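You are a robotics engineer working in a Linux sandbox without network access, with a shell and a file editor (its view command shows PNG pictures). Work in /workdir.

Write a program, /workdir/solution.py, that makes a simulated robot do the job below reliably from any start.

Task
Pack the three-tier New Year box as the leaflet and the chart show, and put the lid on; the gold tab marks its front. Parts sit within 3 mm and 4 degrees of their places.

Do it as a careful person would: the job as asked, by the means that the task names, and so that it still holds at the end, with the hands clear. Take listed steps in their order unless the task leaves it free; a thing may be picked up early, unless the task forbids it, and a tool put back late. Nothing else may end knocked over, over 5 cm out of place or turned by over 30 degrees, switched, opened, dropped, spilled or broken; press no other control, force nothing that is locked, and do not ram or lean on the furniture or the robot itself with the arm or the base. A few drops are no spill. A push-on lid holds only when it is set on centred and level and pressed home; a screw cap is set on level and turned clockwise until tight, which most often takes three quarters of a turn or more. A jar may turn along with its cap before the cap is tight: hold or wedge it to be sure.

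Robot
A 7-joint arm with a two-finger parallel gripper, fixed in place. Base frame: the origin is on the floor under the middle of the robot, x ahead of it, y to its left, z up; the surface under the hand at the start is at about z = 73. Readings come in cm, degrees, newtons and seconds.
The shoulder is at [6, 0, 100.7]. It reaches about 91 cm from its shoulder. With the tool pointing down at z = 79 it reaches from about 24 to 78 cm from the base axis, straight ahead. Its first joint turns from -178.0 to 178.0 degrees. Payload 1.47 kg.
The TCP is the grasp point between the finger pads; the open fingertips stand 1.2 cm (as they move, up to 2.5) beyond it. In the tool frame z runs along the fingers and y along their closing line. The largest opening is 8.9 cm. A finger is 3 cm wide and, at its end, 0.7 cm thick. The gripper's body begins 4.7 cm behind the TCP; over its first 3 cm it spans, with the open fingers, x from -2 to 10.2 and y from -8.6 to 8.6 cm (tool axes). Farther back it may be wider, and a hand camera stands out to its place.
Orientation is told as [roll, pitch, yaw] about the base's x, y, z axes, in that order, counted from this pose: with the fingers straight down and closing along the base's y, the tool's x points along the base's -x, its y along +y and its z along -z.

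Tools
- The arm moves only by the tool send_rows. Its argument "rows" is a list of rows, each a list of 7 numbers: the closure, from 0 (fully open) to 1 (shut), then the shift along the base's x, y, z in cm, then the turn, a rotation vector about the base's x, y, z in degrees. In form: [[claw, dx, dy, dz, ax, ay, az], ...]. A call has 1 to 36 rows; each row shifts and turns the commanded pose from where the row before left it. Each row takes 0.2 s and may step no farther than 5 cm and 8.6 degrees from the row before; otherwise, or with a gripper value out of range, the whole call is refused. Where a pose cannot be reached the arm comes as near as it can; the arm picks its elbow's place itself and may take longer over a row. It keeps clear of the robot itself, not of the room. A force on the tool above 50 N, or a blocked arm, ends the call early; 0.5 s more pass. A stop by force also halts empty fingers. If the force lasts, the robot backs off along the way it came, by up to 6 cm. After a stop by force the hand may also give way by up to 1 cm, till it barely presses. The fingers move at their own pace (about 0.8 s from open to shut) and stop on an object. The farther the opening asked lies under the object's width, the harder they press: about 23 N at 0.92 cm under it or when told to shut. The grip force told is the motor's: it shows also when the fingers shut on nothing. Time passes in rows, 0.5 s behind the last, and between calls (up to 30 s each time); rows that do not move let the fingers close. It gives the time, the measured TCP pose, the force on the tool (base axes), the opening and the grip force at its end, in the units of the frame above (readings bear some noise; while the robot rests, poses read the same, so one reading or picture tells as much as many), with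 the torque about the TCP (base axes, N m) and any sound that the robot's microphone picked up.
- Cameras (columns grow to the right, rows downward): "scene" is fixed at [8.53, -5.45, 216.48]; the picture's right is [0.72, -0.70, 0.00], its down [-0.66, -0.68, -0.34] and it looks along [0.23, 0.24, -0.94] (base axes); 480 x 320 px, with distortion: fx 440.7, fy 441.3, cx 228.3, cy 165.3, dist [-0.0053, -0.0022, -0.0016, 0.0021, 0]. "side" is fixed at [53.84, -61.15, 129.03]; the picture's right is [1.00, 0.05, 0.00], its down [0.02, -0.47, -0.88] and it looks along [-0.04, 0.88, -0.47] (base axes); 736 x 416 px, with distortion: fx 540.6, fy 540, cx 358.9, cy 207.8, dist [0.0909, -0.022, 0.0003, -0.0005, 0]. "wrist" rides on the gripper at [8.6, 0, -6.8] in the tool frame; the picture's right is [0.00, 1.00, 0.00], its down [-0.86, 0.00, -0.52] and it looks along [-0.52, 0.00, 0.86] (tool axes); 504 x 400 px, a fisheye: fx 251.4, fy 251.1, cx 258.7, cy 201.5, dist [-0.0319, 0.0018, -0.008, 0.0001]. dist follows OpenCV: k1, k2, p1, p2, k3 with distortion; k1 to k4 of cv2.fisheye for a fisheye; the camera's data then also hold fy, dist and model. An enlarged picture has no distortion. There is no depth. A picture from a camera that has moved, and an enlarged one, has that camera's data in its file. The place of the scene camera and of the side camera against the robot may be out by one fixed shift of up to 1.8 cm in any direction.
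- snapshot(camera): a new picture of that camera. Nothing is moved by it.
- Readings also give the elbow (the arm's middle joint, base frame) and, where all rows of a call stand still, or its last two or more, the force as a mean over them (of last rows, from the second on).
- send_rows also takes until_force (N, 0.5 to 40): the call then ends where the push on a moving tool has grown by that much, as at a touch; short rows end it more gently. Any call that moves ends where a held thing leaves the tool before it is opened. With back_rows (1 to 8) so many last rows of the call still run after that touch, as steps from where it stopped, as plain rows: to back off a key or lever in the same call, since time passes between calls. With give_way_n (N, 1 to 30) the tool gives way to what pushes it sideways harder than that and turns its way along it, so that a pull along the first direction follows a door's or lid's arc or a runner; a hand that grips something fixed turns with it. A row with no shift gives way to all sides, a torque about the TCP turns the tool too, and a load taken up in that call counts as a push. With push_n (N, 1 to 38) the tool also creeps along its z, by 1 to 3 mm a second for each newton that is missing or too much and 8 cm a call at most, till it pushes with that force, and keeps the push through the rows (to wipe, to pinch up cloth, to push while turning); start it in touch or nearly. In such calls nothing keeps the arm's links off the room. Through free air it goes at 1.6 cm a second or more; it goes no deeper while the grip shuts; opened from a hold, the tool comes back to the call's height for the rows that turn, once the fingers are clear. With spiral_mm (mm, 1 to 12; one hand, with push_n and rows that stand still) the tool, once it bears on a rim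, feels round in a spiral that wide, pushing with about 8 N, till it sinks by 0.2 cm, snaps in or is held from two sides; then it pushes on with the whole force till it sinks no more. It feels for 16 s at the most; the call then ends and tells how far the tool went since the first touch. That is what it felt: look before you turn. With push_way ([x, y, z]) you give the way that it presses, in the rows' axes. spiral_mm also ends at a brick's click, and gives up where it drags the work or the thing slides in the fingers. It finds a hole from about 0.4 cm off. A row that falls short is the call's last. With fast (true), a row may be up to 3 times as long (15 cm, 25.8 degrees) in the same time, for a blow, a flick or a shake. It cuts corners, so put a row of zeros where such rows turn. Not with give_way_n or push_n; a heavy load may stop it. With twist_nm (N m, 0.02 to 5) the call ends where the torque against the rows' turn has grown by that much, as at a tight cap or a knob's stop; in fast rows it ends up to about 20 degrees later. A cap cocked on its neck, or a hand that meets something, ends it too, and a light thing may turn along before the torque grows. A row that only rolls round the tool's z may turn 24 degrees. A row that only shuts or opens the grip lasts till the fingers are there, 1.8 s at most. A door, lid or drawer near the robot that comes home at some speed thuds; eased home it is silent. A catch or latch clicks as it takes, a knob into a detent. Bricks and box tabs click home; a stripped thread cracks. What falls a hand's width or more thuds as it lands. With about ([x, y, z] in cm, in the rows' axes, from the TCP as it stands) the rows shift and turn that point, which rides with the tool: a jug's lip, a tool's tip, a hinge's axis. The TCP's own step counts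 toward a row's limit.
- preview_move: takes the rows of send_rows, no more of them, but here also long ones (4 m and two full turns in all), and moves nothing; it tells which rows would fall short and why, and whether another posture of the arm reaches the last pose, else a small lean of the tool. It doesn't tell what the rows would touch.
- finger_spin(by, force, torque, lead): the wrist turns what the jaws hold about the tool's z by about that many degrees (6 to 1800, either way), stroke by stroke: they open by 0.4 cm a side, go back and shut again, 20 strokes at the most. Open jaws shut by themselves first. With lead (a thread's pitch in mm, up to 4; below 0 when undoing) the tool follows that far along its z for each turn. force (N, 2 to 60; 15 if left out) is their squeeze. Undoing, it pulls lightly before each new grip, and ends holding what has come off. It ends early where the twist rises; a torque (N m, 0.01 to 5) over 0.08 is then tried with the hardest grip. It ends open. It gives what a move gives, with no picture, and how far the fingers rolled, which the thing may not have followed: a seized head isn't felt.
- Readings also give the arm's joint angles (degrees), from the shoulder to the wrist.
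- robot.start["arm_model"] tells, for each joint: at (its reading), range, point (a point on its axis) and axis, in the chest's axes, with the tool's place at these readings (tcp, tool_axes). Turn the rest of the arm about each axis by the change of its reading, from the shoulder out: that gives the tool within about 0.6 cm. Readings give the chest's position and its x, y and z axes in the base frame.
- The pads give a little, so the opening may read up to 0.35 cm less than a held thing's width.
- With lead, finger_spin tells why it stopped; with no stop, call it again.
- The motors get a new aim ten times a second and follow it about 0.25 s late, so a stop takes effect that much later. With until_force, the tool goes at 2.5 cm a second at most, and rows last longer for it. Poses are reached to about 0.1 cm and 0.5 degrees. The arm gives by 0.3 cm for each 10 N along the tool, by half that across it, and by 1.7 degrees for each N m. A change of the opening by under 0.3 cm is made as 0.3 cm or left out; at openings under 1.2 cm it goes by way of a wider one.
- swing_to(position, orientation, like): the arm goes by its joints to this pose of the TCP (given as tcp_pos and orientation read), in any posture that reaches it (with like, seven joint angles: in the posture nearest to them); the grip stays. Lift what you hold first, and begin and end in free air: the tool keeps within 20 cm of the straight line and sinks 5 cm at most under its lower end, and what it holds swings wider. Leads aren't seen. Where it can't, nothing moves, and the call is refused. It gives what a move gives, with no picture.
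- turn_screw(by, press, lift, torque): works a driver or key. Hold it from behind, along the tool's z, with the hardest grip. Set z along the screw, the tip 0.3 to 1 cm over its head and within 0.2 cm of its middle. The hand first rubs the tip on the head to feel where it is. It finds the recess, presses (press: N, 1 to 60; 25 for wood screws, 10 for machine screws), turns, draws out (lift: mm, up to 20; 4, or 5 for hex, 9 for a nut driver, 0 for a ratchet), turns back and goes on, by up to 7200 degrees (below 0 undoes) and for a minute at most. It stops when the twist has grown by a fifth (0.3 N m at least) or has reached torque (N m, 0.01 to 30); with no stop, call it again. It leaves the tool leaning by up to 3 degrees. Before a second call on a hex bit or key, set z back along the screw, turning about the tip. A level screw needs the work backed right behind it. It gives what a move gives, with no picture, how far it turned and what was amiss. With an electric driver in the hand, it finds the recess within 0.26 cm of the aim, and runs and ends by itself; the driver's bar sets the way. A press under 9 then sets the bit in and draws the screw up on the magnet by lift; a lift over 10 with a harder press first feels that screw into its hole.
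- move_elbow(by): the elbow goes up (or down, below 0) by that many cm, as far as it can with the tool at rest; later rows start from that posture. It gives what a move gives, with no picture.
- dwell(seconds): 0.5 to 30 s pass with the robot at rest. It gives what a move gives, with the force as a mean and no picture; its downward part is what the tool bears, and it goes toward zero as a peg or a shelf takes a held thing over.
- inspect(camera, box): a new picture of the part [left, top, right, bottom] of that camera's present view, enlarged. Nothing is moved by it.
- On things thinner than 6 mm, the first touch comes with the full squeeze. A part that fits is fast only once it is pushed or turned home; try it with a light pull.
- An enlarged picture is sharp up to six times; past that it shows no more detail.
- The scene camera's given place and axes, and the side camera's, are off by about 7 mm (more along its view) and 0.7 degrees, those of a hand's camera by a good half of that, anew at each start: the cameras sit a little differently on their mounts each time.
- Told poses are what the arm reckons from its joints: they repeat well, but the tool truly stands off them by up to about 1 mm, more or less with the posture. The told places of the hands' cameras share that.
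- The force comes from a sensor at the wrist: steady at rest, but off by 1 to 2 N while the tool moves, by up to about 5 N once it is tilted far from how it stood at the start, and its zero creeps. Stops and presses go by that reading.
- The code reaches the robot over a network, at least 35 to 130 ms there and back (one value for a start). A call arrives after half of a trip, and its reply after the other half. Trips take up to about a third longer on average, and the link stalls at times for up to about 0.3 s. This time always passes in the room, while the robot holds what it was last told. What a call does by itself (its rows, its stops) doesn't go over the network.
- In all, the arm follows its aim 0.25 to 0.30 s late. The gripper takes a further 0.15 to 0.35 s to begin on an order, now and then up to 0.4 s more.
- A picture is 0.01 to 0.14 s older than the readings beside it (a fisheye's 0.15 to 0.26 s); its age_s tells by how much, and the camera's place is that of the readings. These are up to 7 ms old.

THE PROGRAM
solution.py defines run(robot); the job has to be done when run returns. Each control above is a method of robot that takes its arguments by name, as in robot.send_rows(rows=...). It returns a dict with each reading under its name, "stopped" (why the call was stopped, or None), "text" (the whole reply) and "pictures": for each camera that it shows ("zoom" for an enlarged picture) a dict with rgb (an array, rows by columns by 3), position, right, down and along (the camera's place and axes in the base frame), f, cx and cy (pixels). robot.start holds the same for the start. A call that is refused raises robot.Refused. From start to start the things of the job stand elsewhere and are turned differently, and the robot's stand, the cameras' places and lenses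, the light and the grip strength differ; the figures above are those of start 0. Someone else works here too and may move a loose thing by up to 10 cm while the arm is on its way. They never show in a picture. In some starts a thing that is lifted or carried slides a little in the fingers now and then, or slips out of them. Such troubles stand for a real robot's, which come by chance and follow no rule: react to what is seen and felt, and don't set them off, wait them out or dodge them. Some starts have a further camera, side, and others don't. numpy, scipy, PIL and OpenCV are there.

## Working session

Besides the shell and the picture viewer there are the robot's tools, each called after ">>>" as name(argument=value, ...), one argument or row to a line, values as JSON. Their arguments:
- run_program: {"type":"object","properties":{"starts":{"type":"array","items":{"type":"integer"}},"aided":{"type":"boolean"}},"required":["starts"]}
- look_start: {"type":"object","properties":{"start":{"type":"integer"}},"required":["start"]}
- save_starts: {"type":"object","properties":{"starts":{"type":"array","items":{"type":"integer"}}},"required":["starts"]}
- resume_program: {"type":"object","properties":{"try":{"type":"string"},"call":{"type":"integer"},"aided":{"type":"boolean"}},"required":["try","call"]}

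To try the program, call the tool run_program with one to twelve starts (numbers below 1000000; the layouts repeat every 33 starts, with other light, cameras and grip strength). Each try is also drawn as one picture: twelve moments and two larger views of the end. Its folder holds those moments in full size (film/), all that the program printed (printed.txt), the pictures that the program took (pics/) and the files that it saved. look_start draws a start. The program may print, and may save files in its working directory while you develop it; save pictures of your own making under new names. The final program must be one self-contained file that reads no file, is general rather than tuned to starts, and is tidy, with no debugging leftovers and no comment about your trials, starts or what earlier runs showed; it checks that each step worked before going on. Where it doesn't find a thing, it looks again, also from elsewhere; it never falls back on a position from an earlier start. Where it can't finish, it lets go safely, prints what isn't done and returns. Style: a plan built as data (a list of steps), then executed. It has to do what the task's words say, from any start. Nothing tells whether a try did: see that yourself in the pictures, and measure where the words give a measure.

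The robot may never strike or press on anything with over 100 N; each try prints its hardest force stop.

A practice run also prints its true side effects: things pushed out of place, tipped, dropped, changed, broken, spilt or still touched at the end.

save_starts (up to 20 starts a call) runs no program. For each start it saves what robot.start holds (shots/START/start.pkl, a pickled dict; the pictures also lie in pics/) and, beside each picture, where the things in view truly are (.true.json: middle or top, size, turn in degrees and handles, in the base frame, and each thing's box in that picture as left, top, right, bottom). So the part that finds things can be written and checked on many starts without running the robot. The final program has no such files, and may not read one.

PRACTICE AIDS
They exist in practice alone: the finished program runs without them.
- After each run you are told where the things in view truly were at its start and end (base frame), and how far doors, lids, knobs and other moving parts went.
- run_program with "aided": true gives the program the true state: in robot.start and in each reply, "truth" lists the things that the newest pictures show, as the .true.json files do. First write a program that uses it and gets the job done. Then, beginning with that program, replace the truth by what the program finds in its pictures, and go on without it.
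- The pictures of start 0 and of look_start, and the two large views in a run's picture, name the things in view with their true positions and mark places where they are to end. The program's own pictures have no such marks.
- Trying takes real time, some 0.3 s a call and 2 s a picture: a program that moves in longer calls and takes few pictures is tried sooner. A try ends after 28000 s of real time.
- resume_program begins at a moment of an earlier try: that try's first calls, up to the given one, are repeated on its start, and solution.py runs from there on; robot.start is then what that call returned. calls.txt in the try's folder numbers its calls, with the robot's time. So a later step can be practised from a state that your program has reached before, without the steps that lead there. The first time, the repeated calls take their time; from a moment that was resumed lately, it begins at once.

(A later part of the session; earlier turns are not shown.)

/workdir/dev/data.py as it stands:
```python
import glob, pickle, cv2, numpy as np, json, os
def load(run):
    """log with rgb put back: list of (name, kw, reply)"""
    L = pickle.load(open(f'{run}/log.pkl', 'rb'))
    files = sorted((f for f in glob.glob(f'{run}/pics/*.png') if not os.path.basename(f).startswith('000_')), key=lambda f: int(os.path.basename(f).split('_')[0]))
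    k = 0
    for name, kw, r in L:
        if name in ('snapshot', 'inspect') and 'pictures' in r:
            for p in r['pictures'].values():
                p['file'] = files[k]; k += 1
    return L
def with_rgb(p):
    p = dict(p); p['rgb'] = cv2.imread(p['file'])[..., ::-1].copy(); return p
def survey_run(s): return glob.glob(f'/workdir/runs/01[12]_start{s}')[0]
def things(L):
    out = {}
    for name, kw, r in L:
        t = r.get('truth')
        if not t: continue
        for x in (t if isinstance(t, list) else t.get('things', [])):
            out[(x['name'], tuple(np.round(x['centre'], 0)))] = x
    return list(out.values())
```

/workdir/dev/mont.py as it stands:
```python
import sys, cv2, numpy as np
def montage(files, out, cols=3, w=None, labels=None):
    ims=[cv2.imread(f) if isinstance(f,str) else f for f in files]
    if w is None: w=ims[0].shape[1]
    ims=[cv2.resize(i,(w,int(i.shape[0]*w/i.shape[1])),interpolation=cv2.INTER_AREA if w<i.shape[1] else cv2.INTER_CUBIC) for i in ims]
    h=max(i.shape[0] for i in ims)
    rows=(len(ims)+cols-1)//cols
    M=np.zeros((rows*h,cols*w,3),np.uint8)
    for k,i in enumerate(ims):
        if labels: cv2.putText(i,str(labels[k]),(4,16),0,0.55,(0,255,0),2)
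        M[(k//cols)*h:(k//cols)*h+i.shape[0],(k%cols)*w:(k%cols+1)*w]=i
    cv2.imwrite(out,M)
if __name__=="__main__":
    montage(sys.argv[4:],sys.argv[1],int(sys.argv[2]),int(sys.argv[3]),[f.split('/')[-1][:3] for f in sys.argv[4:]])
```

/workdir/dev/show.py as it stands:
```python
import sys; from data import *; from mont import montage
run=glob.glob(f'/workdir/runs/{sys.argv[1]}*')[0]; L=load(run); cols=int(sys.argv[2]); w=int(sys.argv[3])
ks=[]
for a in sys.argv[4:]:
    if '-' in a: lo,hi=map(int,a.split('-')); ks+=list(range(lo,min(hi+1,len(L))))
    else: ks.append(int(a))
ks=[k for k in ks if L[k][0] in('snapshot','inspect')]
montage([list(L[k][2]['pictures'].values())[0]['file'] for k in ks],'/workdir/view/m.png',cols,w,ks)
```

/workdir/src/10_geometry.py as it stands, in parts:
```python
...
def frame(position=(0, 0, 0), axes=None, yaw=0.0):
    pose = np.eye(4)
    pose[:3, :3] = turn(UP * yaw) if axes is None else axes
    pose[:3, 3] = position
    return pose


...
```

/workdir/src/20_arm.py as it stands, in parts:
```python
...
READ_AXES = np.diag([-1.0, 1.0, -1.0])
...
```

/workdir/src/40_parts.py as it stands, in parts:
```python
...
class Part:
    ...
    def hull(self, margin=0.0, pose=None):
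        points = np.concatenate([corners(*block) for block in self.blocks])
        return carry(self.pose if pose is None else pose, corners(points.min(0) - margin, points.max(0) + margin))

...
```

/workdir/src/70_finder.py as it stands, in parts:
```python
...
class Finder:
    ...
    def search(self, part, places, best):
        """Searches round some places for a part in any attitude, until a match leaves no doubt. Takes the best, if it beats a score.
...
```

```bash
cd /workdir/dev && cat > lg.py <<'E'
import sys,re; from data import *
L=load(glob.glob('/workdir/runs/'+sys.argv[1]+'*')[0])
for k in range(int(sys.argv[2]),min(len(L),int(sys.argv[3])+1)):
    n,kw,r=L[k]
    if n in('snapshot','inspect'): continue
    m=re.search(r'out of reach[^|\n]*',r.get('text',''))
    print(k,n,len(kw.get('rows',[])),r.get('tcp_pos'),r.get('orientation'),'F',r.get('contact_force'),'gap',r.get('finger_gap'),'J',[round(x) for x in r.get('joint angles',[])],(r.get('stopped') or '')[:60],m.group(0)[44:] if m else '',r.get('refused',''))
E
python3 lg.py 036_start120 74 90; echo; python3 lg.py 036_start111 380 400
```

```text
75 send_rows 5 [63.56, -16.9, 108.01] [-0.1, 25.8, 163.3] F [-0.4, -1.0, 0.2] gap 8.88 J [-5, 4, -12, 103, 1, 47, 0]   
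77 send_rows 8 [65.98, 2.48, 108.03] [0.0, 25.8, -177.9] F [-0.5, -1.2, 0.2] gap 8.88 J [4, 4, -2, 103, 0, 47, 0]   
79 send_rows 2 [65.93, 2.05, 108.02] [-0.1, 25.8, -177.9] F [-0.3, -1.2, 0.2] gap 8.88 J [4, 4, -2, 103, 0, 47, 0]   
81 send_rows 36 [-9.52, 30.2, 108.03] [0.0, 26.3, -63.0] F [0.6, 0.7, -0.1] gap 8.88 J [-37, 52, 162, 146, -22, 60, 19]  an: row 32 (row 32: the arm would meet the robot's body; short by 0.6 cm and 1.0 degrees) 
82 send_rows 2 [-9.48, 30.22, 108.04] [-0.1, 26.3, -63.1] F [0.5, 0.5, -0.2] gap 8.88 J [-37, 52, 162, 146, -22, 60, 19]   
83 swing_to 0 [9.92, 44.84, 104.95] [-0.1, -0.2, -95.0] F [0.0, 0.3, 0.1] gap 8.88 J [80, -6, 4, 110, 0, 76, 0]   
84 send_rows 12 [-9.69, 30.59, 107.62] [0.2, 22.3, -63.1] F [0.4, 0.7, -0.1] gap 8.88 J [139, -47, -15, 143, -17, 61, 14]  an: row 9 (row 9: the arm would meet the robot's body; short by 1.1 cm and 2.0 degrees) 
85 send_rows 1 [-9.65, 30.64, 107.63] [0.1, 22.3, -63.2] F [0.6, 0.4, -0.1] gap 8.88 J [139, -47, -15, 143, -17, 61, 14]   
86 send_rows 2 [-9.62, 30.63, 108.62] [0.1, 22.3, -63.1] F [0.5, 0.5, 0.0] gap 8.88 J [138, -47, -15, 142, -16, 63, 14]   

380 send_rows 5 [41.31, 9.74, 93.91] [-0.2, 0.0, -97.4] F [-0.2, -0.5, 0.2] gap 1.4 J [-18, -21, 31, 140, 12, 59, -78]   
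381 send_rows 12 [38.78, 10.43, 99.39] [-0.2, 0.0, -162.6] F [-0.7, -0.9, 0.5] gap 1.4 J [-27, -33, 37, 136, 21, 72, -19]   
384 send_rows 25 [35.04, 59.4, 83.44] [-0.2, -0.2, 90.1] F [-0.1, -0.6, 0.6] gap 1.4 J [-80, -66, 113, 69, 59, 79, 128]   
386 send_rows 4 [35.01, 55.16, 83.45] [0.0, 0.0, 89.7] F [-0.4, -0.2, 0.1] gap 1.4 J [-74, -62, 111, 83, 58, 75, 123]   
387 send_rows 16 [35.05, 55.1, 78.49] [0.0, 0.1, 89.7] F [-0.2, -0.6, 0.6] gap 1.4 J [-75, -66, 114, 84, 61, 71, 122]   
388 send_rows 1 [35.03, 55.12, 78.48] [0.0, 0.1, 89.7] F [-0.6, -0.6, 0.4] gap 0.4 J [-75, -66, 114, 84, 61, 71, 122]   
389 send_rows 7 [34.96, 55.13, 82.94] [0.0, 0.1, 89.7] F [0.1, -1.1, 0.3] gap 0.4 J [-74, -62, 111, 83, 59, 75, 123]   
390 send_rows 22 [37.43, 11.83, 96.06] [0.4, -0.1, 172.0] F [-0.5, -0.4, 0.4] gap 0.4 J [-21, -33, 37, 142, 20, 67, 11]   
392 send_rows 3 [37.38, 11.86, 96.22] [0.1, 2.4, 172.1] F [-0.1, 0.0, 0.3] gap 0.4 J [-20, -35, 36, 144, 21, 65, 10] stopped in row 3: the arm was blocked (arm near the robot's   
393 send_rows 16 [51.55, -13.55, 83.0] [0.1, 0.1, 179.5] F [-0.1, -0.6, 0.1] gap 0.4 J [-37, 13, 21, 126, -7, 42, -11]   
394 send_rows 36 [51.55, -13.52, 78.84] [0.0, 0.1, -180.0] F [-0.1, -0.4, 0.1] gap 0.4 J [-38, 19, 22, 127, -12, 36, -8]   
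395 send_rows 17 [51.57, -13.52, 78.66] [0.0, 0.1, -180.0] F [-0.3, -0.6, 0.9] gap 0.4 J [-38, 19, 22, 127, -12, 36, -8] stopped in row 3: the force on the tool changed by as much a  
396 send_rows 1 [51.57, -13.52, 78.66] [0.0, 0.1, -180.0] F [0.0, -0.8, 0.6] gap 1.61 J [-38, 19, 22, 127, -12, 36, -8]   
397 send_rows 4 [51.52, -13.51, 81.24] [0.0, 0.1, -180.0] F [-0.3, -1.0, 0.5] gap 1.61 J [-39, 16, 23, 127, -9, 39, -10]   
398 send_rows 17 [46.99, -13.51, 83.75] [0.0, 0.0, -180.0] F [0.0, -0.7, 0.7] gap 1.61 J [-39, 5, 21, 135, -3, 40, -16]   
400 send_rows 5 [51.54, -13.59, 83.73] [0.0, 0.0, 180.0] F [-0.2, -0.7, 0.5] gap 1.61 J [-37, 12, 20, 126, -6, 43, -12]   
```

```bash
cd /workdir && grep -v '^$' runs/036_start113/printed.txt | grep -A75 "STATE step middle tier on" | cut -c1-190
```

```text
   [265] STATE step middle tier on
   [268] refine Tier middle tier: at [35.05 16.99 78.86] yaw -1.1 tilt 0.4 d [ 0.02 -0.06  0.06] sup 1.00
   [269] lower f4.0: -0.07 over; side [0.07 0.02] [ 0.03 -0.22  0.  ] F [0.0, -0.5, 0.0] roll 19 
   [273] see_held middle tier: at [48.89 -4.3  86.93] yaw -2.18 d [ 0.11 -0.04 -0.03] [ 0.17  0.13 -0.08] sup 0.60
   [275] lower f3.0: 1.73 over; side [ 0.05 -0.01] [-0.06 -0.11 -0.13] F [0.4, 0.0, -0.3] roll -13 STOP
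   [277] lower f3.0: 1.85 over; side [0.04 0.12] [-0.06 -0.01 -0.03] F [1.3, 0.1, -1.6] roll -13 STOP
   [279] lower f3.0: 1.85 over; side [ 0.01 -0.02] [-0.06 -0.11 -0.03] F [1.1, -0.3, -1.8] roll -13 STOP
   [281] lower f3.0: 1.25 over; side [-0.02 -0.  ] [ 0.04 -0.11 -0.03] F [1.0, -0.5, -0.9] roll -13 STOP
   [283] lower f3.0: 1.64 over; side [ 0.05 -0.07] [ 0.04 -0.01  0.07] F [1.4, 0.6, -2.5] roll -13 STOP
   [285] lower f3.0: 1.96 over; side [-0.13  0.06] [ 0.24  0.29 -0.23] F [0.8, 0.0, -2.1] roll -13 STOP
   [287] lower f3.0: 1.28 over; side [0.03 0.  ] [-0.06 -0.21  0.07] F [0.2, -0.6, -1.1] roll -13 STOP
   [291] see_held middle tier: at [48.69 -4.36 87.1 ] yaw -2.07 d [-0.05 -0.04  0.09] [ 0.22 -0.01  0.  ] sup 0.62
   [293] lower f3.0: 2.04 over; side [ 0.02 -0.03] [-0.04  0.1  -0.03] F [0.2, 0.2, -1.5] roll -13 STOP
   [295] lower f3.0: 1.41 over; side [-0.02  0.04] [ 0.16 -0.11 -0.04] F [0.1, 0.2, -0.6] roll -13 STOP
   [297] lower f3.0: 1.70 over; side [ 0.06 -0.08] [ 0.06 -0.   -0.03] F [-0.5, 0.2, -1.8] roll -13 STOP
   [299] lower f3.0: 1.37 over; side [-0.09  0.08] [ 0.06 -0.01  0.37] F [0.1, -0.5, 0.3] roll -13 STOP
   [301] lower f3.0: 1.38 over; side [0.02 0.01] [-0.04 -0.   -0.13] F [0.1, -0.2, 0.6] roll -13 STOP
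   [303] lower f3.0: 1.38 over; side [-0.    0.06] [-0.04 -0.   -0.13] F [-1.0, 0.6, -0.6] roll -13 STOP
   [305] lower f3.0: 1.38 over; side [-0.03  0.07] [-0.14 -0.   -0.03] F [-0.4, -1.4, 0.1] roll -13 STOP
   [309] see_held middle tier: at [48.56 -4.21 87.09] yaw -1.45 d [ 0.09 -0.    0.01] [0.29 0.11 0.12] sup 0.62
   [317] see_held middle tier: at [47.24 -3.97 87.01] yaw 1.09 d [ 0.04 -0.01 -0.03] [-0.01  0.01 -0.05] sup 0.63
   [319] lower f3.0: 1.78 over; side [0.04 0.07] [0.05 0.38 0.29] F [2.2, -0.4, -0.9] roll -16 STOP
   [321] lower f3.0: 1.81 over; side [-0.02 -0.  ] [ 0.05 -0.02 -0.01] F [0.6, -0.6, 0.4] roll -16 STOP
   [323] lower f3.0: 2.29 over; side [ 0.   -0.03] [-0.15 -0.32 -0.11] F [0.5, -0.4, -1.0] roll -16 STOP
   [325] lower f3.0: 1.82 over; side [-0.05  0.1 ] [ 0.35  0.08 -0.11] F [-0.1, -1.1, 0.2] roll -16 STOP
   [327] lower f3.0: 1.85 over; side [0.01 0.01] [-0.15  0.18 -0.11] F [0.5, -0.6, 0.0] roll -16 STOP
   [329] lower f3.0: 1.77 over; side [-0.01  0.01] [-0.15 -0.12  0.39] F [0.9, -0.1, -0.4] roll -16 STOP
   [331] lower f3.0: 1.96 over; side [0.05 0.07] [ 0.15 -0.02  0.39] F [1.5, 0.0, -1.3] roll -16 STOP
middle tier: the middle tier does not go in
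   [334] send_rows stopped: stopped in row 14: the held thing left the tool; the commanded pose is now the measured one at [34.77, 9.59, 85.29] F [0.3, 0.1, -0.7] M [-0.01, 0.02, 0.0]
middle tier: the middle tier slipped out of the fingers
   [336] STATE step middle tier on
   [340] measure Tier : at [37.15 11.94 79.37] yaw 1.3 tilt 1.3 d [-0.24 -0.21  0.57] sup 0.94
   [343] refine Tier middle tier: at [37.12 12.   79.12] yaw 1.3 tilt 2.8 d [-0.03  0.07 -0.25] sup 0.96
   [344] lower f4.0: 0.03 over; side [-0.04  0.03] [0.07 0.16 0.09] F [0.3, 0.0, 0.7] roll 7 
middle tier: the fingers did not get hold of the middle tier
   [347] STATE step middle tier on
   [351] measure Tier : at [37.11 11.77 79.47] yaw 2.0 tilt 0.7 d [-0.06 -0.3   0.67] sup 0.97
   [354] refine Tier middle tier: at [37.16 11.93 79.78] yaw 1.7 tilt 1.9 d [0.06 0.15 0.31] sup 0.94
   [355] lower f4.0: 0.09 over; side [-0.   -0.04] [ 0.01 -0.05 -0.1 ] F [0.4, -0.4, -0.2] roll 31 
   [357] send_rows stopped: stopped in row 8: the held thing left the tool; the commanded pose is now the measured one at [36.92, 19.66, 85.13] F [0.3, -0.2, -0.2] M [0.02, 0.04, 0.0]
middle tier: the middle tier slipped out of the fingers
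   [359] STATE step middle tier on
   [363] measure Tier : at [37.04 13.4  78.77] yaw 2.4 tilt 0.2 d [-0.09 -0.33 -0.03] sup 1.00
   [366] refine Tier middle tier: at [37.09 13.42 78.77] yaw 2.3 tilt 0.7 d [ 0.06  0.01 -0.  ] sup 1.00
   [367] lower f4.0: 0.02 over; side [0.03 0.05] [ 0.04  0.09 -0.21] F [0.2, 0.4, 0.2] roll 32 
   [371] see_held middle tier: at [47.2  -4.19 86.78] yaw 1.41 d [-0.   -0.06 -0.2 ] [2.06 0.31 0.22] sup 0.99
   [373] lower f3.0: 0.62 over; side [-0.01  0.04] [-0.08  0.19  0.15] F [0.1, 0.1, -2.0] roll 3 STOP
   [374] lower f6.0: 0.80 over; side [0.05 0.  ] [-0.  0. -0.] F [0.3, -0.1, -2.2] roll 3 STOP
   [378] refine Tier middle tier: at [50.57 -3.66 85.2 ] yaw 1.4 tilt 1.0 d [ 0.02 -0.04 -0.  ] sup 1.00
middle tier: off [ 0.02 -0.04 -0.  ] turn [ 0.8 -0.6 -0.8] 
done: middle tier on
   [378] STATE step middle tier: divider from left to right
   [380] refine Divider second lower divider: at [38.3  37.56 77.51] yaw 93.1 tilt 0.0 d [-0.05 -0.13  0.11] sup 1.00
   [381] lower f4.0: -0.05 over; side [-0.11 -0.02] [ 0.3  -0.4  -0.09] F [0.2, -0.3, -0.1] roll -45 
   [385] see_held second lower divider: at [50.54 -3.69 90.09] yaw -88.62 d [-0.03 -0.05  0.11] [-0.   -0.01  0.07] sup 1.00
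   [388] feel 0.04: STOP [-0.34  0.05 -0.04] [0.   0.01 0.05] F [0.5, 0.1, 0.3]
   [390] lower f3.0: 0.72 over; side [-0.06 -0.04] [ 0.1   0.11 -0.05] F [0.5, -0.5, 0.4] roll 85 STOP
   [391] lower f6.0: 0.80 over; side [-0.01  0.02] [0. 0. 0.] F [0.3, -0.6, -0.1] roll 85 STOP
   [396] refine Divider second lower divider: at [50.57 -3.77 83.99] yaw -87.9 tilt 0.0 d [ 0.11 -0.01  0.09] sup 1.00
second lower divider: off [-0.04  0.    0.09] turn [0.  0.  0.3] 
done: middle tier: divider from left to right
   [396] STATE step middle tier: divider from front to back
   [398] refine CrossDivider second crossing divider: at [32.3  37.22 77.5 ] yaw 93.1 tilt 0.0 d [-0.05 -0.12  0.1 ] sup 0.95
   [399] lower f4.0: -0.14 over; side [-0.02 -0.01] [-0.3   0.1   0.18] F [0.5, -0.5, -0.2] roll -40 
   [403] see_held second crossing divider: at [50.55 -3.89 90.11] yaw 1.94 d [-0.03 -0.07  0.13] [ 0.   -0.01 -0.04] sup 0.92
   [406] feel 0.04: STOP [-0.45  0.06  0.07] [-0.08 -0.19 -0.01] F [-0.2, -0.5, -0.4]
   [408] lower f3.0: 0.73 over; side [-0.03  0.04] [-0.1  -0.09 -0.01] F [0.7, -0.1, 0.0] roll -7 STOP
   [409] lower f6.0: 0.79 over; side [0.04 0.01] [ 0.  0. -0.] F [0.3, -0.1, 0.5] roll -7 STOP
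   [414] refine CrossDivider second crossing divider: at [50.58 -3.84 83.97] yaw 1.9 tilt 0.0 d [-0.01 -0.02  0.07] sup 0.96
second crossing divider: off [-0.05 -0.05  0.07] turn [-0. -0.  0.] 
done: middle tier: divider from front to back
   [414] STATE step middle tier: black beans
   [418] measure Cup black bean: at [33.07 -5.14 75.71] yaw 0.0 tilt 0.0 d [ 0.07 -0.01  0.17] sup 0.71
   [420] refine Cup black bean: at [33.07 -5.09 75.62] yaw -60.0 tilt 0.0 d [-0.04  0.02 -0.09] sup 0.83
   [422] lower f4.0: -0.03 over; side [-0.02 -0.05] [0.1 0.1 0.1] F [0.2, -0.4, -0.1] roll 49 
   [428] lower f3.0: 0.52 over; side [ 0.   -0.01] [-0.3  -0.1   0.03] F [0.1, -0.7, 0.2] roll 43 STOP
   [433] refine Cup black bean: at [54.2   0.06 82.98] yaw -43.3 tilt 0.0 d [ 0.01 -0.03  0.03] sup 0.72
black bean: off [-0.03 -0.06  0.03] turn [ 0.  -0.  -0.1] 
done: middle tier: black beans
   [433] STATE step middle tier: chestnuts
   [437] measure Cup chestnut: at [ 28.43 -15.96  75.75] yaw 0.0 tilt 0.0 d [0.13 0.02 0.33] sup 0.71
   [439] refine Cup chestnut: at [ 28.35 -15.95  75.6 ] yaw -30.0 tilt 0.0 d [-0.07 -0.04 -0.15] sup 0.86
   [441] lower f4.0: 0.07 over; side [-0.04  0.02] [ 0.   0.  -0.1] F [0.5, -0.6, -0.3] roll -6 
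   [447] lower f3.0: 0.44 over; side [ 0.03 -0.01] [0.2 0.1 0.2] F [0.3, -0.2, 0.6] roll 34 STOP
   [452] refine Cup chestnut: at [54.48 -7.54 82.98] yaw -43.2 tilt 0.0 d [ 0.07 -0.06  0.03] sup 0.87
chestnut: off [ 0.07 -0.1   0.03] turn [ 0.   0.  -0.1] 
done: middle tier: chestnuts
   [452] STATE step middle tier: green beans
   [456] measure Cup green bean: at [ 52.84 -40.84  76.7 ] yaw 0.0 tilt 0.0 d [ 0.04 -0.03  0.23] sup 0.76
   [458] refine Cup green bean: at [ 52.74 -40.79  76.58] yaw -45.0 tilt 0.0 d [-0.11 -0.04 -0.12] sup 0.83
   [460] lower f4.0: -0.03 over; side [-0.   -0.03] [-0.1  0.  -0.1] F [0.1, -0.3, -0.2] roll 4 
   [466] lower f3.0: 0.42 over; side [-0.05 -0.1 ] [ 0.1  -0.    0.31] F [0.7, -0.4, 0.3] roll 43 STOP
   [471] refine Cup green bean: at [46.77 -0.22 83.  ] yaw -43.0 tilt 0.0 d [0.02 0.02 0.05] sup 0.80
green bean: off [ 0.06 -0.02  0.05] turn [0.  0.  0.1] 
done: middle tier: green beans
   [471] STATE step middle tier: salmon roe
   [475] measure Cup salmon roe: at [ 67.61 -31.12  75.7 ] yaw 0.0 tilt 0.0 d [-0.04 -0.06  0.35] sup 0.75
   [477] refine Cup salmon roe: at [ 67.58 -31.01  75.59] yaw -60.0 tilt 0.0 d [-0.11  0.03 -0.11] sup 0.91
   [479] lower f4.0: 0.09 over; side [-0.03 -0.05] [-0.1 -0.2 -0.1] F [0.4, -0.3, -0.1] roll 33 
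   [485] lower f3.0: 0.44 over; side [ 0.01 -0.02] [-0.    0.2  -0.18] F [-0.3, -0.3, 0.5] roll 32 STOP
   [490] refine Cup salmon roe: at [47.   -7.8  82.97] yaw -43.1 tilt 0.0 d [ 0.08 -0.06  0.02] sup 0.90
salmon roe: off [ 0.07 -0.07  0.02] turn [-0. -0. -0.] 
done: middle tier: salmon roe
   [490] STATE step middle tier: check
   [493] refine Cup black bean: at [54.2   0.06 83.  ] yaw -43.2 tilt 0.0 d [-0.02  0.1   0.02] sup 0.70
black bean: off [-0.01 -0.08  0.05] turn [ 0.  -0.  -0.1] 
   [496] refine Cup chestnut: at [54.49 -7.56 82.99] yaw -43.2 tilt 0.0 d [ 0.07 -0.07  0.01] sup 0.87
chestnut: off [ 0.1  -0.11  0.04] turn [ 0.   0.  -0.2] 
   [499] refine Cup green bean: at [46.78 -0.22 82.97] yaw -42.9 tilt 0.0 d [-0.06  0.01 -0.03] sup 0.80
green bean: off [ 0.03 -0.03  0.02] turn [0.  0.  0.1] 
   [502] refine Cup salmon roe: at [46.99 -7.8  82.97] yaw -43.1 tilt 0.0 d [ 0.01 -0.08 -0.  ] sup 0.91
salmon roe: off [ 0.08 -0.09  0.02] turn [-0.  -0.  -0.1] 
done: middle tier: check
   [502] STATE step top tier on
   [505] refine Tier top tier: at [55.91 18.26 78.72] yaw 14.0 tilt 0.4 d [ 0.05  0.01 -0.06] sup 0.96
   [506] lower f4.0: -0.06 over; side [-0.03 -0.05] [-0.11  0.01  0.15] F [0.3, -0.6, 0.1] roll 14 
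   [509] send_rows stopped: stopped in row 4: the held thing left the tool; the commanded pose is now the measured one at [53.54, 23.92, 92.29] F [0.3, -0.7, 0.1] M [0.11, 0.03, 0.0]
```

```bash
cd /workdir && grep -v '^$' runs/036_start113/printed.txt | grep -A32 "STATE step top tier on" | tail -32 | cut -c1-190; cd dev; python3 lg.py 036_start113 268 276; python3 lg.py 036_start113 332 335;  python3 lg.py 036_start113 355 372; python3 lg.py 036_start113 505 510; python3 show.py 036_start113 3 500 273 291 317 371 338 340; python3 - <<'E'
from data import *
L=load('/workdir/runs/036_start113')
for k in (268,273,291,309,317,338,343,354,371,378):
    print(k,[(x['name'][:8],x['centre'],x['yaw'],x['tilt']) for x in L[k][2].get('truth',[]) if 'tier' in x['name']])
print([L[k][2].get('grasp_force') for k in (270,271,272,356,368,507)])
E
```

```text
   [515] measure Tier : at [54.7  22.08 78.74] yaw 14.2 tilt 0.1 d [-0.03 -0.15 -0.06] sup 1.00
   [518] refine Tier top tier: at [54.75 22.02 78.84] yaw 14.2 tilt 0.3 d [ 0.04 -0.07  0.1 ] sup 1.00
   [519] lower f4.0: -0.04 over; side [-0.04  0.01] [-0.19 -0.21  0.04] F [0.2, -0.4, -0.7] roll 2 
   [523] see_held top tier: at [47.24 -4.02 91.79] yaw 2.30 d [-0.08 -0.07 -0.38] [-1.53  0.2   0.07] sup 1.00
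   [525] lower f3.0: 0.61 over; side [0.09 0.03] [ 0.16 -0.18  0.1 ] F [0.2, -0.7, -2.4] roll -16 STOP
   [526] lower f6.0: 0.78 over; side [-0.   -0.07] [-0.   0.1 -0. ] F [-0.6, -0.2, -0.6] roll -16 STOP
   [532] refine Tier top tier: at [50.66 -3.79 90.4 ] yaw 1.9 tilt 1.1 d [ 0.07  0.03 -0.  ] sup 1.00
top tier: off [ 0.07  0.03 -0.  ] turn [ 0.9 -0.6  0. ] 
done: top tier on
   [532] STATE step top tier: divider from left to right
   [534] refine Divider third lower divider: at [41.26 37.72 77.48] yaw 93.1 tilt 0.0 d [-0.06 -0.1   0.08] sup 0.99
   [535] lower f4.0: 0.04 over; side [-0.06 -0.05] [ 0.1   0.1  -0.33] F [0.5, -0.3, 0.2] roll -47 
   [539] see_held third lower divider: at [50.61 -3.77 95.4 ] yaw -87.80 d [-0.01 -0.03  0.12] [ 0.   -0.01  0.22] sup 1.00
   [542] feel 0.04: STOP [-0.37  0.07  0.01] [0.02 0.01 0.27] F [0.3, 0.4, -0.7]
   [544] lower f3.0: 4.36 over; side [ 0.01 -0.1 ] [-0.2  -0.09 -0.22] F [0.0, -0.4, -0.4] roll 85 STOP
   [545] lower f7.0: 0.94 over; side [-0.07  0.01] [-0.1   0.21 -0.02] F [-0.5, -0.4, 0.1] roll 85 STOP
   [546] lower f6.0: 0.81 over; side [ 0.06 -0.01] [ 0.   0.  -0.1] F [-0.4, -0.4, 0.0] roll 85 STOP
   [551] refine Divider third lower divider: at [50.57 -3.86 89.01] yaw -87.7 tilt 0.0 d [ 0.1  -0.1  -0.09] sup 0.98
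third lower divider: off [-0.02 -0.06 -0.09] turn [-0.   0.   0.3] 
done: top tier: divider from left to right
   [551] STATE step top tier: short divider in the front half
   [553] refine ShortDivider short divider: at [29.26 37.37 77.54] yaw 93.2 tilt 0.0 d [ 0.27 -0.09  0.14] sup 1.00
   [555] lower f4.0: -0.05 over; side [ 0.   -0.02] [ 0.3  -0.2   0.11] F [0.4, -0.5, -0.2] roll 146 
   [559] see_held short divider: at [47.4  -4.04 95.23] yaw -178.27 d [0.   0.03 0.09] [-0.    0.01 -0.08] sup 0.43
   [562] feel 0.04: STOP [ 0.34 -0.04  0.12] [-0.03  0.    0.15] F [1.5, -0.2, 0.3]
   [564] lower f3.0: 0.94 over; side [-0.01  0.02] [ 0.1  -0.1  -0.14] F [0.3, -0.4, 0.4] roll -8 STOP
   [565] lower f6.0: 0.65 over; side [-0.03 -0.03] [ 0.   0.5 -0. ] F [0.0, -0.7, -0.2] roll -8 STOP
   [570] refine ShortDivider short divider: at [47.33 -4.01 89.2 ] yaw -177.9 tilt 0.0 d [0.07 0.   0.1 ] sup 0.75
short divider: off [-0.01  0.02  0.1 ] turn [ 0. -0.  0.] 
done: top tier: short divider in the front half
   [570] STATE step top tier: prawns
   [574] measure Tray prawn tray: at [ 37.57 -46.88  76.09] yaw 69.6 tilt 1.2 d [ 0.03 -0.01  0.05] sup 0.91
269 send_rows 16 [34.97, 9.42, 79.72] [-0.1, 0.2, 178.9] F [0.0, -0.5, 0.0] gap 2.48 J [-19, -15, 41, 162, 19, 31, 6]   
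270 send_rows 1 [34.97, 9.42, 79.72] [0.0, 0.2, 178.9] F [-0.2, -0.8, 1.1] gap 0.48 J [-19, -15, 41, 162, 19, 31, 6]   
271 send_rows 8 [34.96, 9.42, 84.24] [-0.1, 0.3, 179.0] F [0.1, 0.1, -1.9] gap 0.52 J [-16, -25, 36, 159, 21, 43, 3]   
272 send_rows 13 [48.58, -11.81, 87.82] [0.0, -0.3, 177.9] F [0.1, -0.4, -1.3] gap 0.52 J [-34, 2, 19, 130, -1, 48, -13]   
274 send_rows 5 [51.72, -11.98, 87.92] [0.1, -0.2, 177.9] F [0.3, -0.4, -2.0] gap 0.52 J [-33, 7, 19, 124, -3, 50, -10]   
275 send_rows 14 [51.77, -11.93, 87.35] [0.3, -0.2, 178.2] F [0.4, 0.0, -0.3] gap 0.52 J [-33, 8, 19, 124, -4, 48, -10] stopped in row 7: the force on the tool changed by as much a  
276 send_rows 2 [51.7, -11.91, 87.79] [0.3, 0.0, 178.0] F [1.5, 0.0, -2.2] gap 0.52 J [-33, 7, 19, 124, -4, 49, -10]   
332 send_rows 2 [50.54, -11.42, 88.12] [0.8, 0.2, -178.8] F [2.3, -0.9, -0.9] gap 0.52 J [-26, 4, 12, 127, -2, 48, -14]   
333 send_rows 2 [50.54, -11.37, 88.06] [0.7, 0.2, -178.7] F [1.5, -0.6, -1.3] gap 0.52 J [-26, 4, 12, 127, -2, 48, -14]   
334 send_rows 14 [34.77, 9.59, 85.29] [0.8, 0.2, 179.3] F [0.3, 0.1, -0.7] gap 0.0 J [-7, -25, 27, 159, 15, 44, 8] stopped in row 14: the held thing left the tool; the command  
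335 send_rows 1 [34.73, 9.6, 85.31] [0.8, 0.2, 179.3] F [0.4, -0.2, -0.1] gap 0.59 J [-7, -25, 27, 159, 15, 44, 8]   
355 send_rows 16 [36.92, 19.54, 80.59] [1.7, 0.7, -178.2] F [0.4, -0.4, -0.2] gap 2.37 J [-6, -2, 40, 150, 0, 32, 32]   
356 send_rows 1 [36.92, 19.53, 80.6] [1.8, 0.8, -178.3] F [0.4, -0.6, 0.0] gap 0.52 J [-6, -2, 40, 150, -1, 32, 32]   
357 send_rows 8 [36.92, 19.66, 85.13] [1.7, 0.8, -178.2] F [0.3, -0.2, -0.2] gap 0.0 J [-4, -11, 38, 147, 7, 42, 26] stopped in row 8: the held thing left the tool; the commande  
358 send_rows 1 [36.9, 19.65, 85.11] [1.7, 0.7, -178.2] F [0.2, -0.4, -0.4] gap 0.59 J [-4, -11, 38, 147, 7, 42, 26]   
359 send_rows 2 [36.89, 19.7, 86.13] [1.7, 0.8, -178.2] F [0.3, -0.5, -0.1] gap 0.59 J [-4, -13, 37, 147, 8, 44, 25]   
360 send_rows 9 [37.76, 12.04, 107.99] [-0.1, 26.1, -159.3] F [0.2, -0.3, -0.2] gap 0.59 J [5, -50, 11, 147, 13, 57, -11]   
362 send_rows 4 [37.16, 13.73, 107.95] [-0.1, 26.0, -156.2] F [-0.1, 0.0, 0.4] gap 0.59 J [7, -50, 12, 146, 14, 57, -12]   
364 send_rows 10 [36.73, 20.94, 84.67] [0.0, 0.1, -177.5] F [0.2, -0.3, 0.2] gap 2.41 J [-1, -9, 36, 147, 8, 41, 26]   
367 send_rows 16 [36.82, 20.9, 79.79] [-0.5, 0.6, -177.5] F [0.2, 0.4, 0.2] gap 2.41 J [-3, 0, 37, 150, 0, 30, 32]   
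368 send_rows 1 [36.81, 20.89, 79.79] [-0.4, 0.7, -177.6] F [0.0, 0.4, 0.1] gap 0.52 J [-3, 0, 37, 150, 0, 30, 32]   
369 send_rows 7 [36.79, 20.88, 84.32] [-0.5, 0.5, -177.6] F [0.7, -0.2, -2.3] gap 0.52 J [-1, -9, 36, 148, 8, 39, 25]   
370 send_rows 12 [47.07, 3.42, 87.94] [0.1, 0.0, -178.7] F [0.2, -0.2, -2.6] gap 0.52 J [-16, -4, 20, 137, 2, 47, 2]   
372 send_rows 5 [50.33, 4.03, 87.86] [2.3, 0.7, -178.1] F [0.4, -0.4, -1.9] gap 0.52 J [-15, 2, 21, 131, -4, 47, 7]   
506 send_rows 17 [54.03, 25.62, 79.61] [0.1, 0.4, -166.1] F [0.3, -0.6, 0.1] gap 2.37 J [47, 29, -20, 111, 14, 43, 5]   
507 send_rows 1 [54.02, 25.62, 79.62] [0.1, 0.4, -166.1] F [0.7, -0.2, 0.0] gap 0.48 J [47, 28, -20, 111, 14, 43, 5]   
508 send_rows 7 [54.02, 25.58, 84.2] [0.0, 0.3, -166.1] F [0.3, -0.5, -2.6] gap 0.48 J [50, 24, -24, 109, 12, 49, 6]   
509 send_rows 15 [53.54, 23.92, 92.29] [0.2, 0.4, -166.5] F [0.3, -0.7, 0.1] gap 0.0 J [50, 15, -26, 107, 7, 59, 8] stopped in row 4: the held thing left the tool; the commande  
510 send_rows 1 [53.56, 23.93, 92.3] [0.2, 0.3, -166.5] F [-0.2, -0.6, -0.6] gap 0.59 J [50, 15, -26, 107, 7, 59, 8]   
268 [('footed b', [51.7, -4.3, 76.5], -92.0, 0), ('lacquer ', [35.1, 17.1, 75.9], -91.0, 0), ('lacquer ', [56.0, 18.3, 75.9], -76.0, 0)]
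273 [('footed b', [51.7, -4.3, 76.5], -92.0, 0), ('lacquer ', [48.9, -4.3, 83.1], -92.0, 2), ('lacquer ', [56.0, 18.3, 75.9], -76.0, 0)]
291 [('footed b', [51.3, -4.2, 76.5], -91.0, 0), ('lacquer ', [48.9, -4.3, 83.3], -92.0, 3), ('lacquer ', [56.0, 18.3, 75.9], -76.0, 0)]
309 [('footed b', [50.1, -3.9, 76.5], -89.0, 0), ('lacquer ', [48.6, -4.2, 83.1], -91.0, 1), ('lacquer ', [56.0, 18.3, 75.9], -76.0, 0)]
317 [('footed b', [50.1, -3.9, 76.5], -89.0, 0), ('lacquer ', [47.2, -3.9, 83.0], -89.0, 1), ('lacquer ', [56.0, 18.3, 75.9], -76.0, 0)]
338 [('footed b', [50.2, -3.7, 76.5], -88.0, 0), ('lacquer ', [37.2, 11.8, 76.5], -89.0, 5), ('lacquer ', [56.0, 18.3, 75.9], -76.0, 0)]
343 [('footed b', [50.2, -3.7, 76.5], -88.0, 0), ('lacquer ', [37.2, 11.8, 76.5], -89.0, 5), ('lacquer ', [56.0, 18.3, 75.9], -76.0, 0)]
354 [('footed b', [50.2, -3.7, 76.5], -88.0, 0), ('lacquer ', [37.2, 11.7, 76.6], -88.0, 5), ('lacquer ', [56.0, 18.3, 75.9], -76.0, 0)]
371 [('footed b', [50.2, -3.7, 76.5], -88.0, 0), ('lacquer ', [47.2, -4.1, 83.9], -89.0, 1), ('lacquer ', [56.0, 18.3, 75.9], -76.0, 0)]
378 [('footed b', [50.2, -3.7, 76.5], -88.0, 0), ('lacquer ', [50.6, -3.6, 82.3], -88.0, 0), ('lacquer ', [56.0, 18.3, 75.9], -76.0, 0)]
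[21.3, 20.9, 20.8, 21.6, 21.1, 20.7]
```

View /workdir/view/m.png

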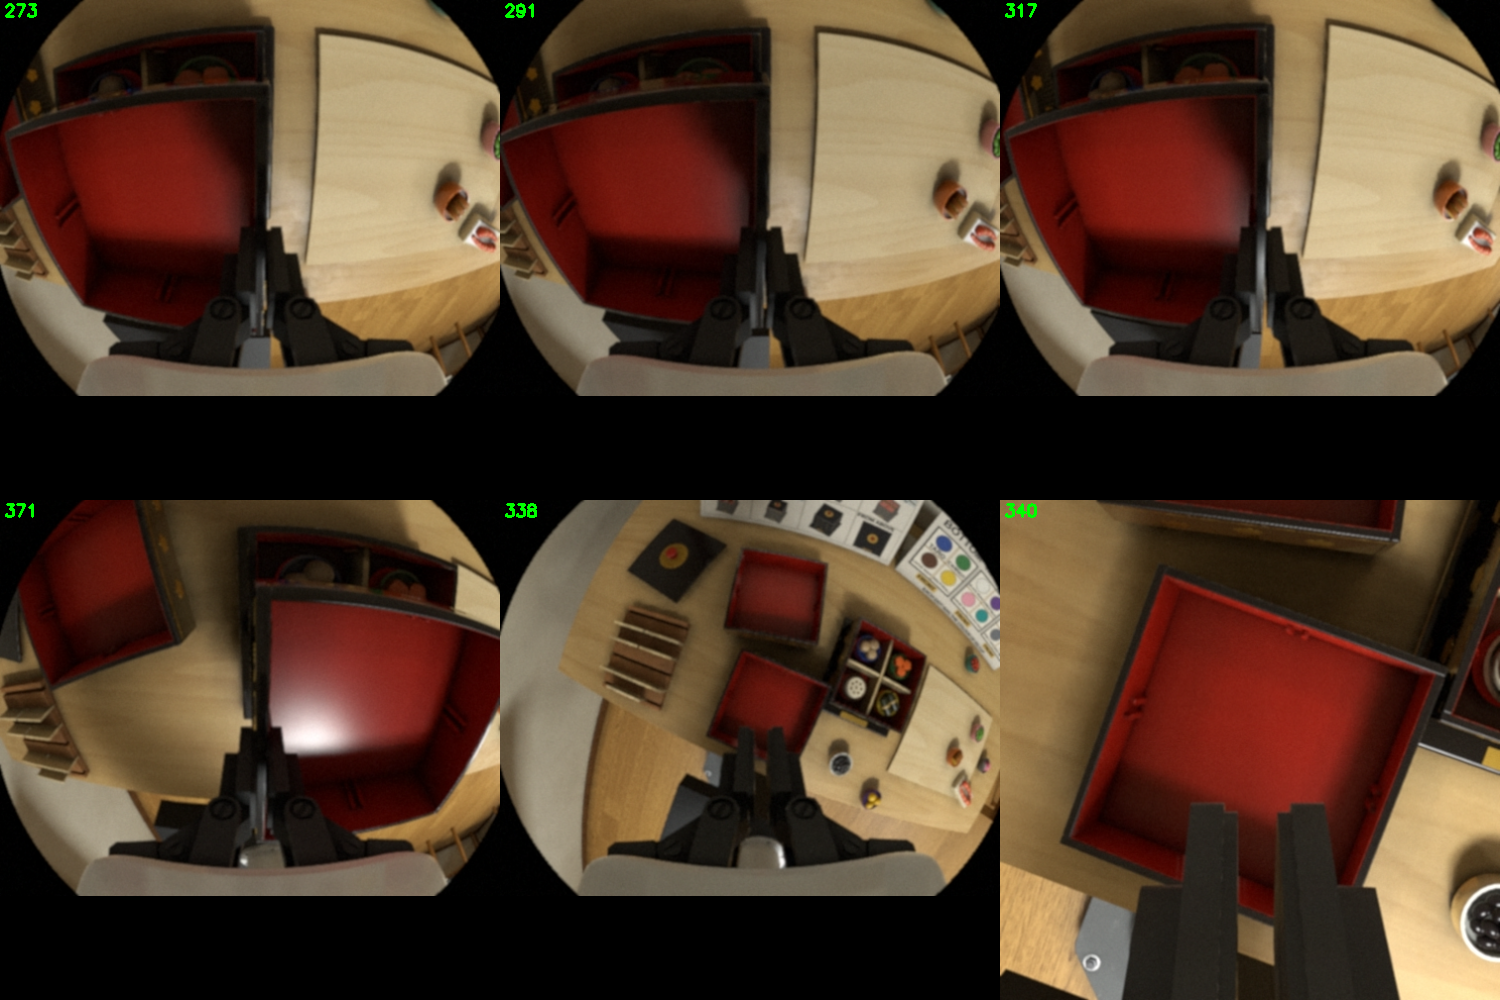

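```bash
cd /workdir/dev && cat ../src/35_edges.py | sed -n 1,144p
```

```text
# ---------------------------------------------------------------- fitting edges

RED, PALE, GOLD = (1.0, -1.0, 0.0), (0.3, 0.5, 0.2), (0.5, 0.5, -1.0)


@dataclass
class Edge:
    """Points of an edge; the colour mix `rising` grows along `across`, or any colour changes there if it is None."""
    points: np.ndarray
    along: np.ndarray
    across: np.ndarray
    rising: tuple = None


def straight(start, end, across, rising, spacing=0.35):
    count = max(3, round(np.linalg.norm(np.subtract(end, start)) / spacing))
    along = np.subtract(end, start) / np.linalg.norm(np.subtract(end, start))
    return Edge(np.linspace(start, end, count), np.tile(along, (count, 1)), np.tile(across, (count, 1)), rising)


def circle(radius, height, rising, angles=np.arange(0, 360, 6)):
    out = np.array([toward(angle) for angle in angles])
    return Edge(out * radius + UP * height, np.cross(UP, out), -out, rising)


def square(half, height, rising, inward=True):
    sides = [(toward(angle), toward(angle + 90)) for angle in (0, 90, 180, 270)]
    return [straight(out * half + UP * height - side * (half - 0.4), out * half + UP * height + side * (half - 0.4),
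                     -out if inward else out, rising) for out, side in sides]


def silhouette(eye, middles, radii, bearings, rising):
    """For each ball, the point of its outline that lies toward a bearing."""
    rays = (eye - middles) / np.linalg.norm(eye - middles, axis=1, keepdims=True)
    along = np.cross(rays, [toward(angle) for angle in bearings])
    along /= np.linalg.norm(along, axis=1, keepdims=True)
    out = np.cross(along, rays)
    return Edge(middles + out * radii[:, None], along, -out, rising)


@dataclass
class Marks:
    """Where one view shows the edge points of a part."""
    view: View
    points: np.ndarray
    pixels: np.ndarray
    normals: np.ndarray
    spread: np.ndarray
    looked_for: int

    def misses(self, pose):
        return ((self.view.project(carry(pose, self.points)) - self.pixels) * self.normals).sum(1) / self.spread


def trace(view, pose, edge, reach, slack):
    """Looks across an edge, up to reach each way, for the step in the picture."""
    points = carry(pose, edge.points)
    pixels = view.project(points)
    along, across = (view.project(points + 0.02 * way @ pose[:3, :3].T) - pixels for way in (edge.along, edge.across))
    along /= np.maximum(np.linalg.norm(along, axis=1, keepdims=True), 1e-9)
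    normals = along[:, ::-1] * [1, -1]
    normals *= np.where((normals * across).sum(1) < 0, -1, 1)[:, None]
    scale = view.focus[0] / np.linalg.norm(points - view.eye, axis=1)
    span = np.maximum(reach * scale, 2.0)
    steps = np.arange(-math.ceil(span.max()) - 4, math.ceil(span.max()) + 4.1, 0.5)
    lines = pixels[:, None] + normals[:, None] * steps[:, None]
    sideways = along[:, None] * np.clip(0.06 * scale, 0.7, 3.0)[:, None, None]
    colours = np.mean([view.read(lines + sideways * k, view.rgb) for k in (-1, -0.5, 0, 0.5, 1)], axis=0)
    change = 2 * ndimage.gaussian_filter1d(colours, 1.8, axis=1, order=1, mode="nearest")
    change = np.linalg.norm(change, axis=-1) / 1.7 if edge.rising is None else change @ edge.rising
    peaks = (change > np.roll(change, 1, 1)) & (change >= np.roll(change, -1, 1)) & (np.abs(steps) <= span[:, None])
    best = np.where(peaks, change * np.exp(-0.5 * (steps / span[:, None]) ** 2), 0).argmax(1).clip(1, len(steps) - 2)
    rows = np.arange(len(points))
    before, peak, after = (change[rows, best + k] for k in (-1, 0, 1))
    offset = steps[best] + 0.25 * (after - before) / np.maximum(2 * peak - before - after, 1e-6)
    found = pixels + normals * offset[:, None]
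    clear = view.clear.astype(np.float32)
    shown = view.read(pixels[None], clear)[0] > 0.99
    good = shown & peaks[rows, best] & (peak > 1.5) & (view.read(found[None], clear)[0] > 0.99)
    spread = np.hypot(0.3 + 2.0 / np.maximum(peak, 1.5), slack * scale)
    return edge.points[good], found[good], normals[good], spread[good], int(shown.sum())


def marks(view, part, pose, reach):
    eye = carry(np.linalg.inv(pose), view.eye)
    *columns, looked_for = zip(*(trace(view, pose, edge, reach, part.slack) for edge in part.edges(eye)))
    return Marks(view, *(np.concatenate(column) for column in columns), sum(looked_for))


def softened(misses, scale):
    """Residuals whose squares sum to a loss that lets outliers go."""
    return np.sign(misses) * scale * np.sqrt(np.log1p((misses / scale) ** 2))


def support_of(found, pose):
    return sum((np.abs(m.misses(pose)) < 2).sum() for m in found) / max(30, sum(m.looked_for for m in found))


def fit(part, views, guess, freedom, reaches=(0.6, 0.3, 0.15, 0.08)):
    """The pose near a guess at which the part's edges lie on the pictures, and the share of them that do.

    freedom tells how far the guess may be out, in shift and turn along its own axes."""
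    freedom = np.asarray(freedom, float)
    free, step = freedom > 0, np.zeros(6)

    def posed(values):
        step[free] = values * freedom[free]
        return nudged(guess, step)

    values = np.zeros(free.sum())
    for reach in reaches:
        found = [marks(view, part, posed(values), reach) for view in views]
        values = least_squares(
            lambda v: np.concatenate([softened(m.misses(posed(v)), 1.0 + 8 * reach) for m in found] + [3 * v]),
            values, max_nfev=12).x
    return posed(values), support_of(found, posed(values))


def best_of(fits):
    return max(fits, key=lambda found: found[1])


def calibrate(camera, part, views):
    """Finds the camera's true seat, and with it the place of a level part whose height is known. Gives the support."""
    guess, slack, results = part.pose, np.array([2.0, 2.0, 5.0, 0.4, 0.4, 0.4, 0.6, 0.6, 0.6]), []

    def misses(trial, found, scale):
        x, y, yaw, *error = trial * slack
        camera.error, part.pose = np.array(error), nudged(guess, [x, y, 0, 0, 0, yaw])
        return np.concatenate([softened(m.misses(part.pose), scale) for m in found] + [3 * trial])

    for box, seat in itertools.product([0 * UP] + ring(0.7, 0, 60), [0 * UP] + ring(0.6, 0, 90)):
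        values, found = np.r_[box, seat, 0, 0, 0] / slack, []
        for reach in (0.9, 0.5, 0.25, 0.12, 0.08):
            misses(values, [], 1.0)
            found = [marks(view, part, part.pose, reach) for view in views]
            values = least_squares(misses, values, args=(found, 1.0 + 8 * reach), max_nfev=15).x
        misses(values, [], 1.0)
        results.append((values, support_of(found, part.pose)))
        if results[-1][1] > 0.9:
            break
    values, support = best_of(results)
    misses(values, [], 1.0)
    return support
```

```bash
cd /workdir/dev && cat > t64.py <<'E'
from off import *
import collections
np.set_printoptions(precision=2,suppress=True,linewidth=200)
D=collections.defaultdict(list)
for run in sorted(glob.glob('/workdir/runs/01[789]*')+glob.glob('/workdir/runs/0[23]*')):
    try: L=pickle.load(open(run+'/log.pkl','rb'))
    except Exception: continue
    hand=None
    for k,(n,kw,r) in enumerate(L):
        if 'tcp_pos' in r: hand=frame(r['tcp_pos'],Rotation.from_euler('xyz',r['orientation'],degrees=True).as_matrix()@READ_AXES); gap=r['finger_gap']; gf=r['grasp_force']
        T=r.get('truth') or []
        es=r.get('dbg',[])
        for e in es:
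            if e[0]=='see_held' and T:
                p=globals()[e[1]](e[2],e[3]); key={'Tier':'lacquer tier','Lid':'lid','Tray':'tray'}.get(e[1],'divider')
                c=[x for x in T if key in x['name']]
                if not c: continue
                t=min(c,key=lambda x:np.linalg.norm(x['centre']-p.middle)); d=t['centre']-p.middle; d2=t['centre']-p.hull(pose=e[4]).mean(0)
                if np.linalg.norm(d)<4: D[e[1]].append((os.path.basename(run),k,d@hand[:3,:3],d2@hand[:3,:3],e[5],t['tilt']))
        if es and es[0][0]=='see_box' and 4.3<gap<4.7 and gf>5 and len(es)==1:
            c=[x for x in T if 'cup' in x['name'] and np.linalg.norm(x['centre']-hand[:3,3])<4]
            if c: D['Cup'].append((os.path.basename(run),k,(c[0]['centre']-hand[:3,3])@hand[:3,:3],np.zeros(3),1,c[0]['tilt']))
for kind,v in D.items():
    A=np.array([x[2] for x in v]); m=np.median(A,0); print(kind,len(v),'median',m,'sd',1.48*np.median(abs(A-m),0),'sup',np.percentile([x[4] for x in v],[2,10,50]))
    for x in v:
        if np.linalg.norm(x[2]-m)>0.45: print('   ',x[0],x[1],x[2]-m,'after fit',x[3]-m,'sup %.2f'%x[4],'tilt',x[5])
E
python3 t64.py | cut -c1-160
```

```text
Divider 223 median [ 0.05 -0.    0.12] sd [0.07 0.05 0.07] sup [0.5  0.66 1.  ]
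    036_start114 87 [-0.09  0.05  0.59] after fit [-0.1   0.11  0.97] sup 0.97 tilt 4
    036_start114 94 [-0.04  0.02  0.96] after fit [-0.13  0.05  1.3 ] sup 1.00 tilt 5
    036_start114 101 [-0.14  0.06  1.28] after fit [-0.23  0.06  1.39] sup 1.00 tilt 6
    036_start114 108 [-0.24  0.13  1.4 ] after fit [-0.22  0.13  1.38] sup 1.00 tilt 9
    036_start117 472 [-0.02  0.04 -0.68] after fit [-0.15  0.   -0.44] sup 0.97 tilt 0
CrossDivider 184 median [ 0.03 -0.01  0.13] sd [0.06 0.04 0.09] sup [0.61 0.81 0.94]
    017_start36 115 [ 0.15 -0.07  0.65] after fit [ 0.16 -0.08  0.73] sup 0.89 tilt 180
Cup 295 median [0.06 0.   1.5 ] sd [0.06 0.04 0.09] sup [1. 1. 1.]
    017_start39 355 [-0.01  0.    0.45] after fit [-0.06 -0.   -1.5 ] sup 1.00 tilt 0
    018_start50 532 [-0.03  0.05  0.46] after fit [-0.06 -0.   -1.5 ] sup 1.00 tilt 0
    018_start50 548 [-0.08 -0.04  0.48] after fit [-0.06 -0.   -1.5 ] sup 1.00 tilt 0
    018_start50 564 [-0.08 -0.04  0.55] after fit [-0.06 -0.   -1.5 ] sup 1.00 tilt 0
    018_start50 580 [-0.04 -0.    0.55] after fit [-0.06 -0.   -1.5 ] sup 1.00 tilt 0
Tier 148 median [0.01 0.   0.09] sd [0.05 0.06 0.11] sup [0.55 0.61 1.  ]
    018_start35 454 [-0.01 -0.08  0.83] after fit [-0.11 -0.14  0.76] sup 0.53 tilt 2
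    018_start35 470 [-0.09 -0.16  0.74] after fit [-0.11 -0.13  0.7 ] sup 0.53 tilt 2
    018_start35 486 [-0.06 -0.19  0.78] after fit [-0.05 -0.14  0.64] sup 0.55 tilt 2
    018_start35 502 [ 0.2  -0.06  1.03] after fit [0.22 0.01 0.93] sup 0.53 tilt 3
    018_start41 368 [-0.   -0.09  0.48] after fit [-0.01 -0.14  0.46] sup 0.55 tilt 2
    018_start41 384 [ 0.01 -0.21  0.48] after fit [ 0.01 -0.21  0.48] sup 0.55 tilt 2
    018_start41 400 [ 0.01 -0.13  0.49] after fit [ 0.03 -0.13  0.49] sup 0.55 tilt 1
    018_start41 416 [ 0.   -0.13  0.5 ] after fit [ 0.01 -0.12  0.5 ] sup 0.55 tilt 1
    018_start47 908 [0.04 0.05 0.63] after fit [-0.01  0.03  0.66] sup 0.56 tilt 2
    018_start47 924 [-0.07  0.04  0.74] after fit [-0.07  0.03  0.74] sup 0.56 tilt 2
    018_start47 940 [-0.03 -0.01  0.68] after fit [-0.04 -0.01  0.74] sup 0.57 tilt 2
    018_start47 956 [-0.    0.04  1.01] after fit [-0.05  0.03  1.02] sup 0.57 tilt 1
    018_start47 981 [-0.07  0.04  1.06] after fit [-0.1  -0.06  1.01] sup 0.58 tilt 1
    018_start47 997 [-0.06 -0.1   1.12] after fit [-0.08 -0.09  1.14] sup 0.57 tilt 0
    018_start55 1820 [ 0.02 -0.09  0.55] after fit [ 0.04 -0.02  0.03] sup 0.99 tilt 2
    029_start67 362 [-0.02 -0.05  0.53] after fit [-0.02  0.    0.18] sup 0.77 tilt 1
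    029_start76 559 [-0.07 -0.04  0.64] after fit [-0.01  0.    0.17] sup 0.90 tilt 2
    036_start113 273 [0.12 0.04 0.87] after fit [0.01 0.01 0.84] sup 0.60 tilt 2
    036_start113 291 [ 0.17 -0.03  0.72] after fit [ 0.23 -0.06  0.81] sup 0.62 tilt 3
    036_start113 309 [ 0.13 -0.01  0.99] after fit [0.04 0.01 1.  ] sup 0.62 tilt 1
    036_start113 317 [ 0.01 -0.06  1.05] after fit [-0.03 -0.07  1.02] sup 0.63 tilt 1
ShortDivider 64 median [ 0.05 -0.02  0.12] sd [0.05 0.05 0.06] sup [0.2  0.23 0.4 ]
Lid 67 median [0.08 0.01 0.05] sd [0.09 0.05 0.07] sup [0.78 0.8  0.85]
```

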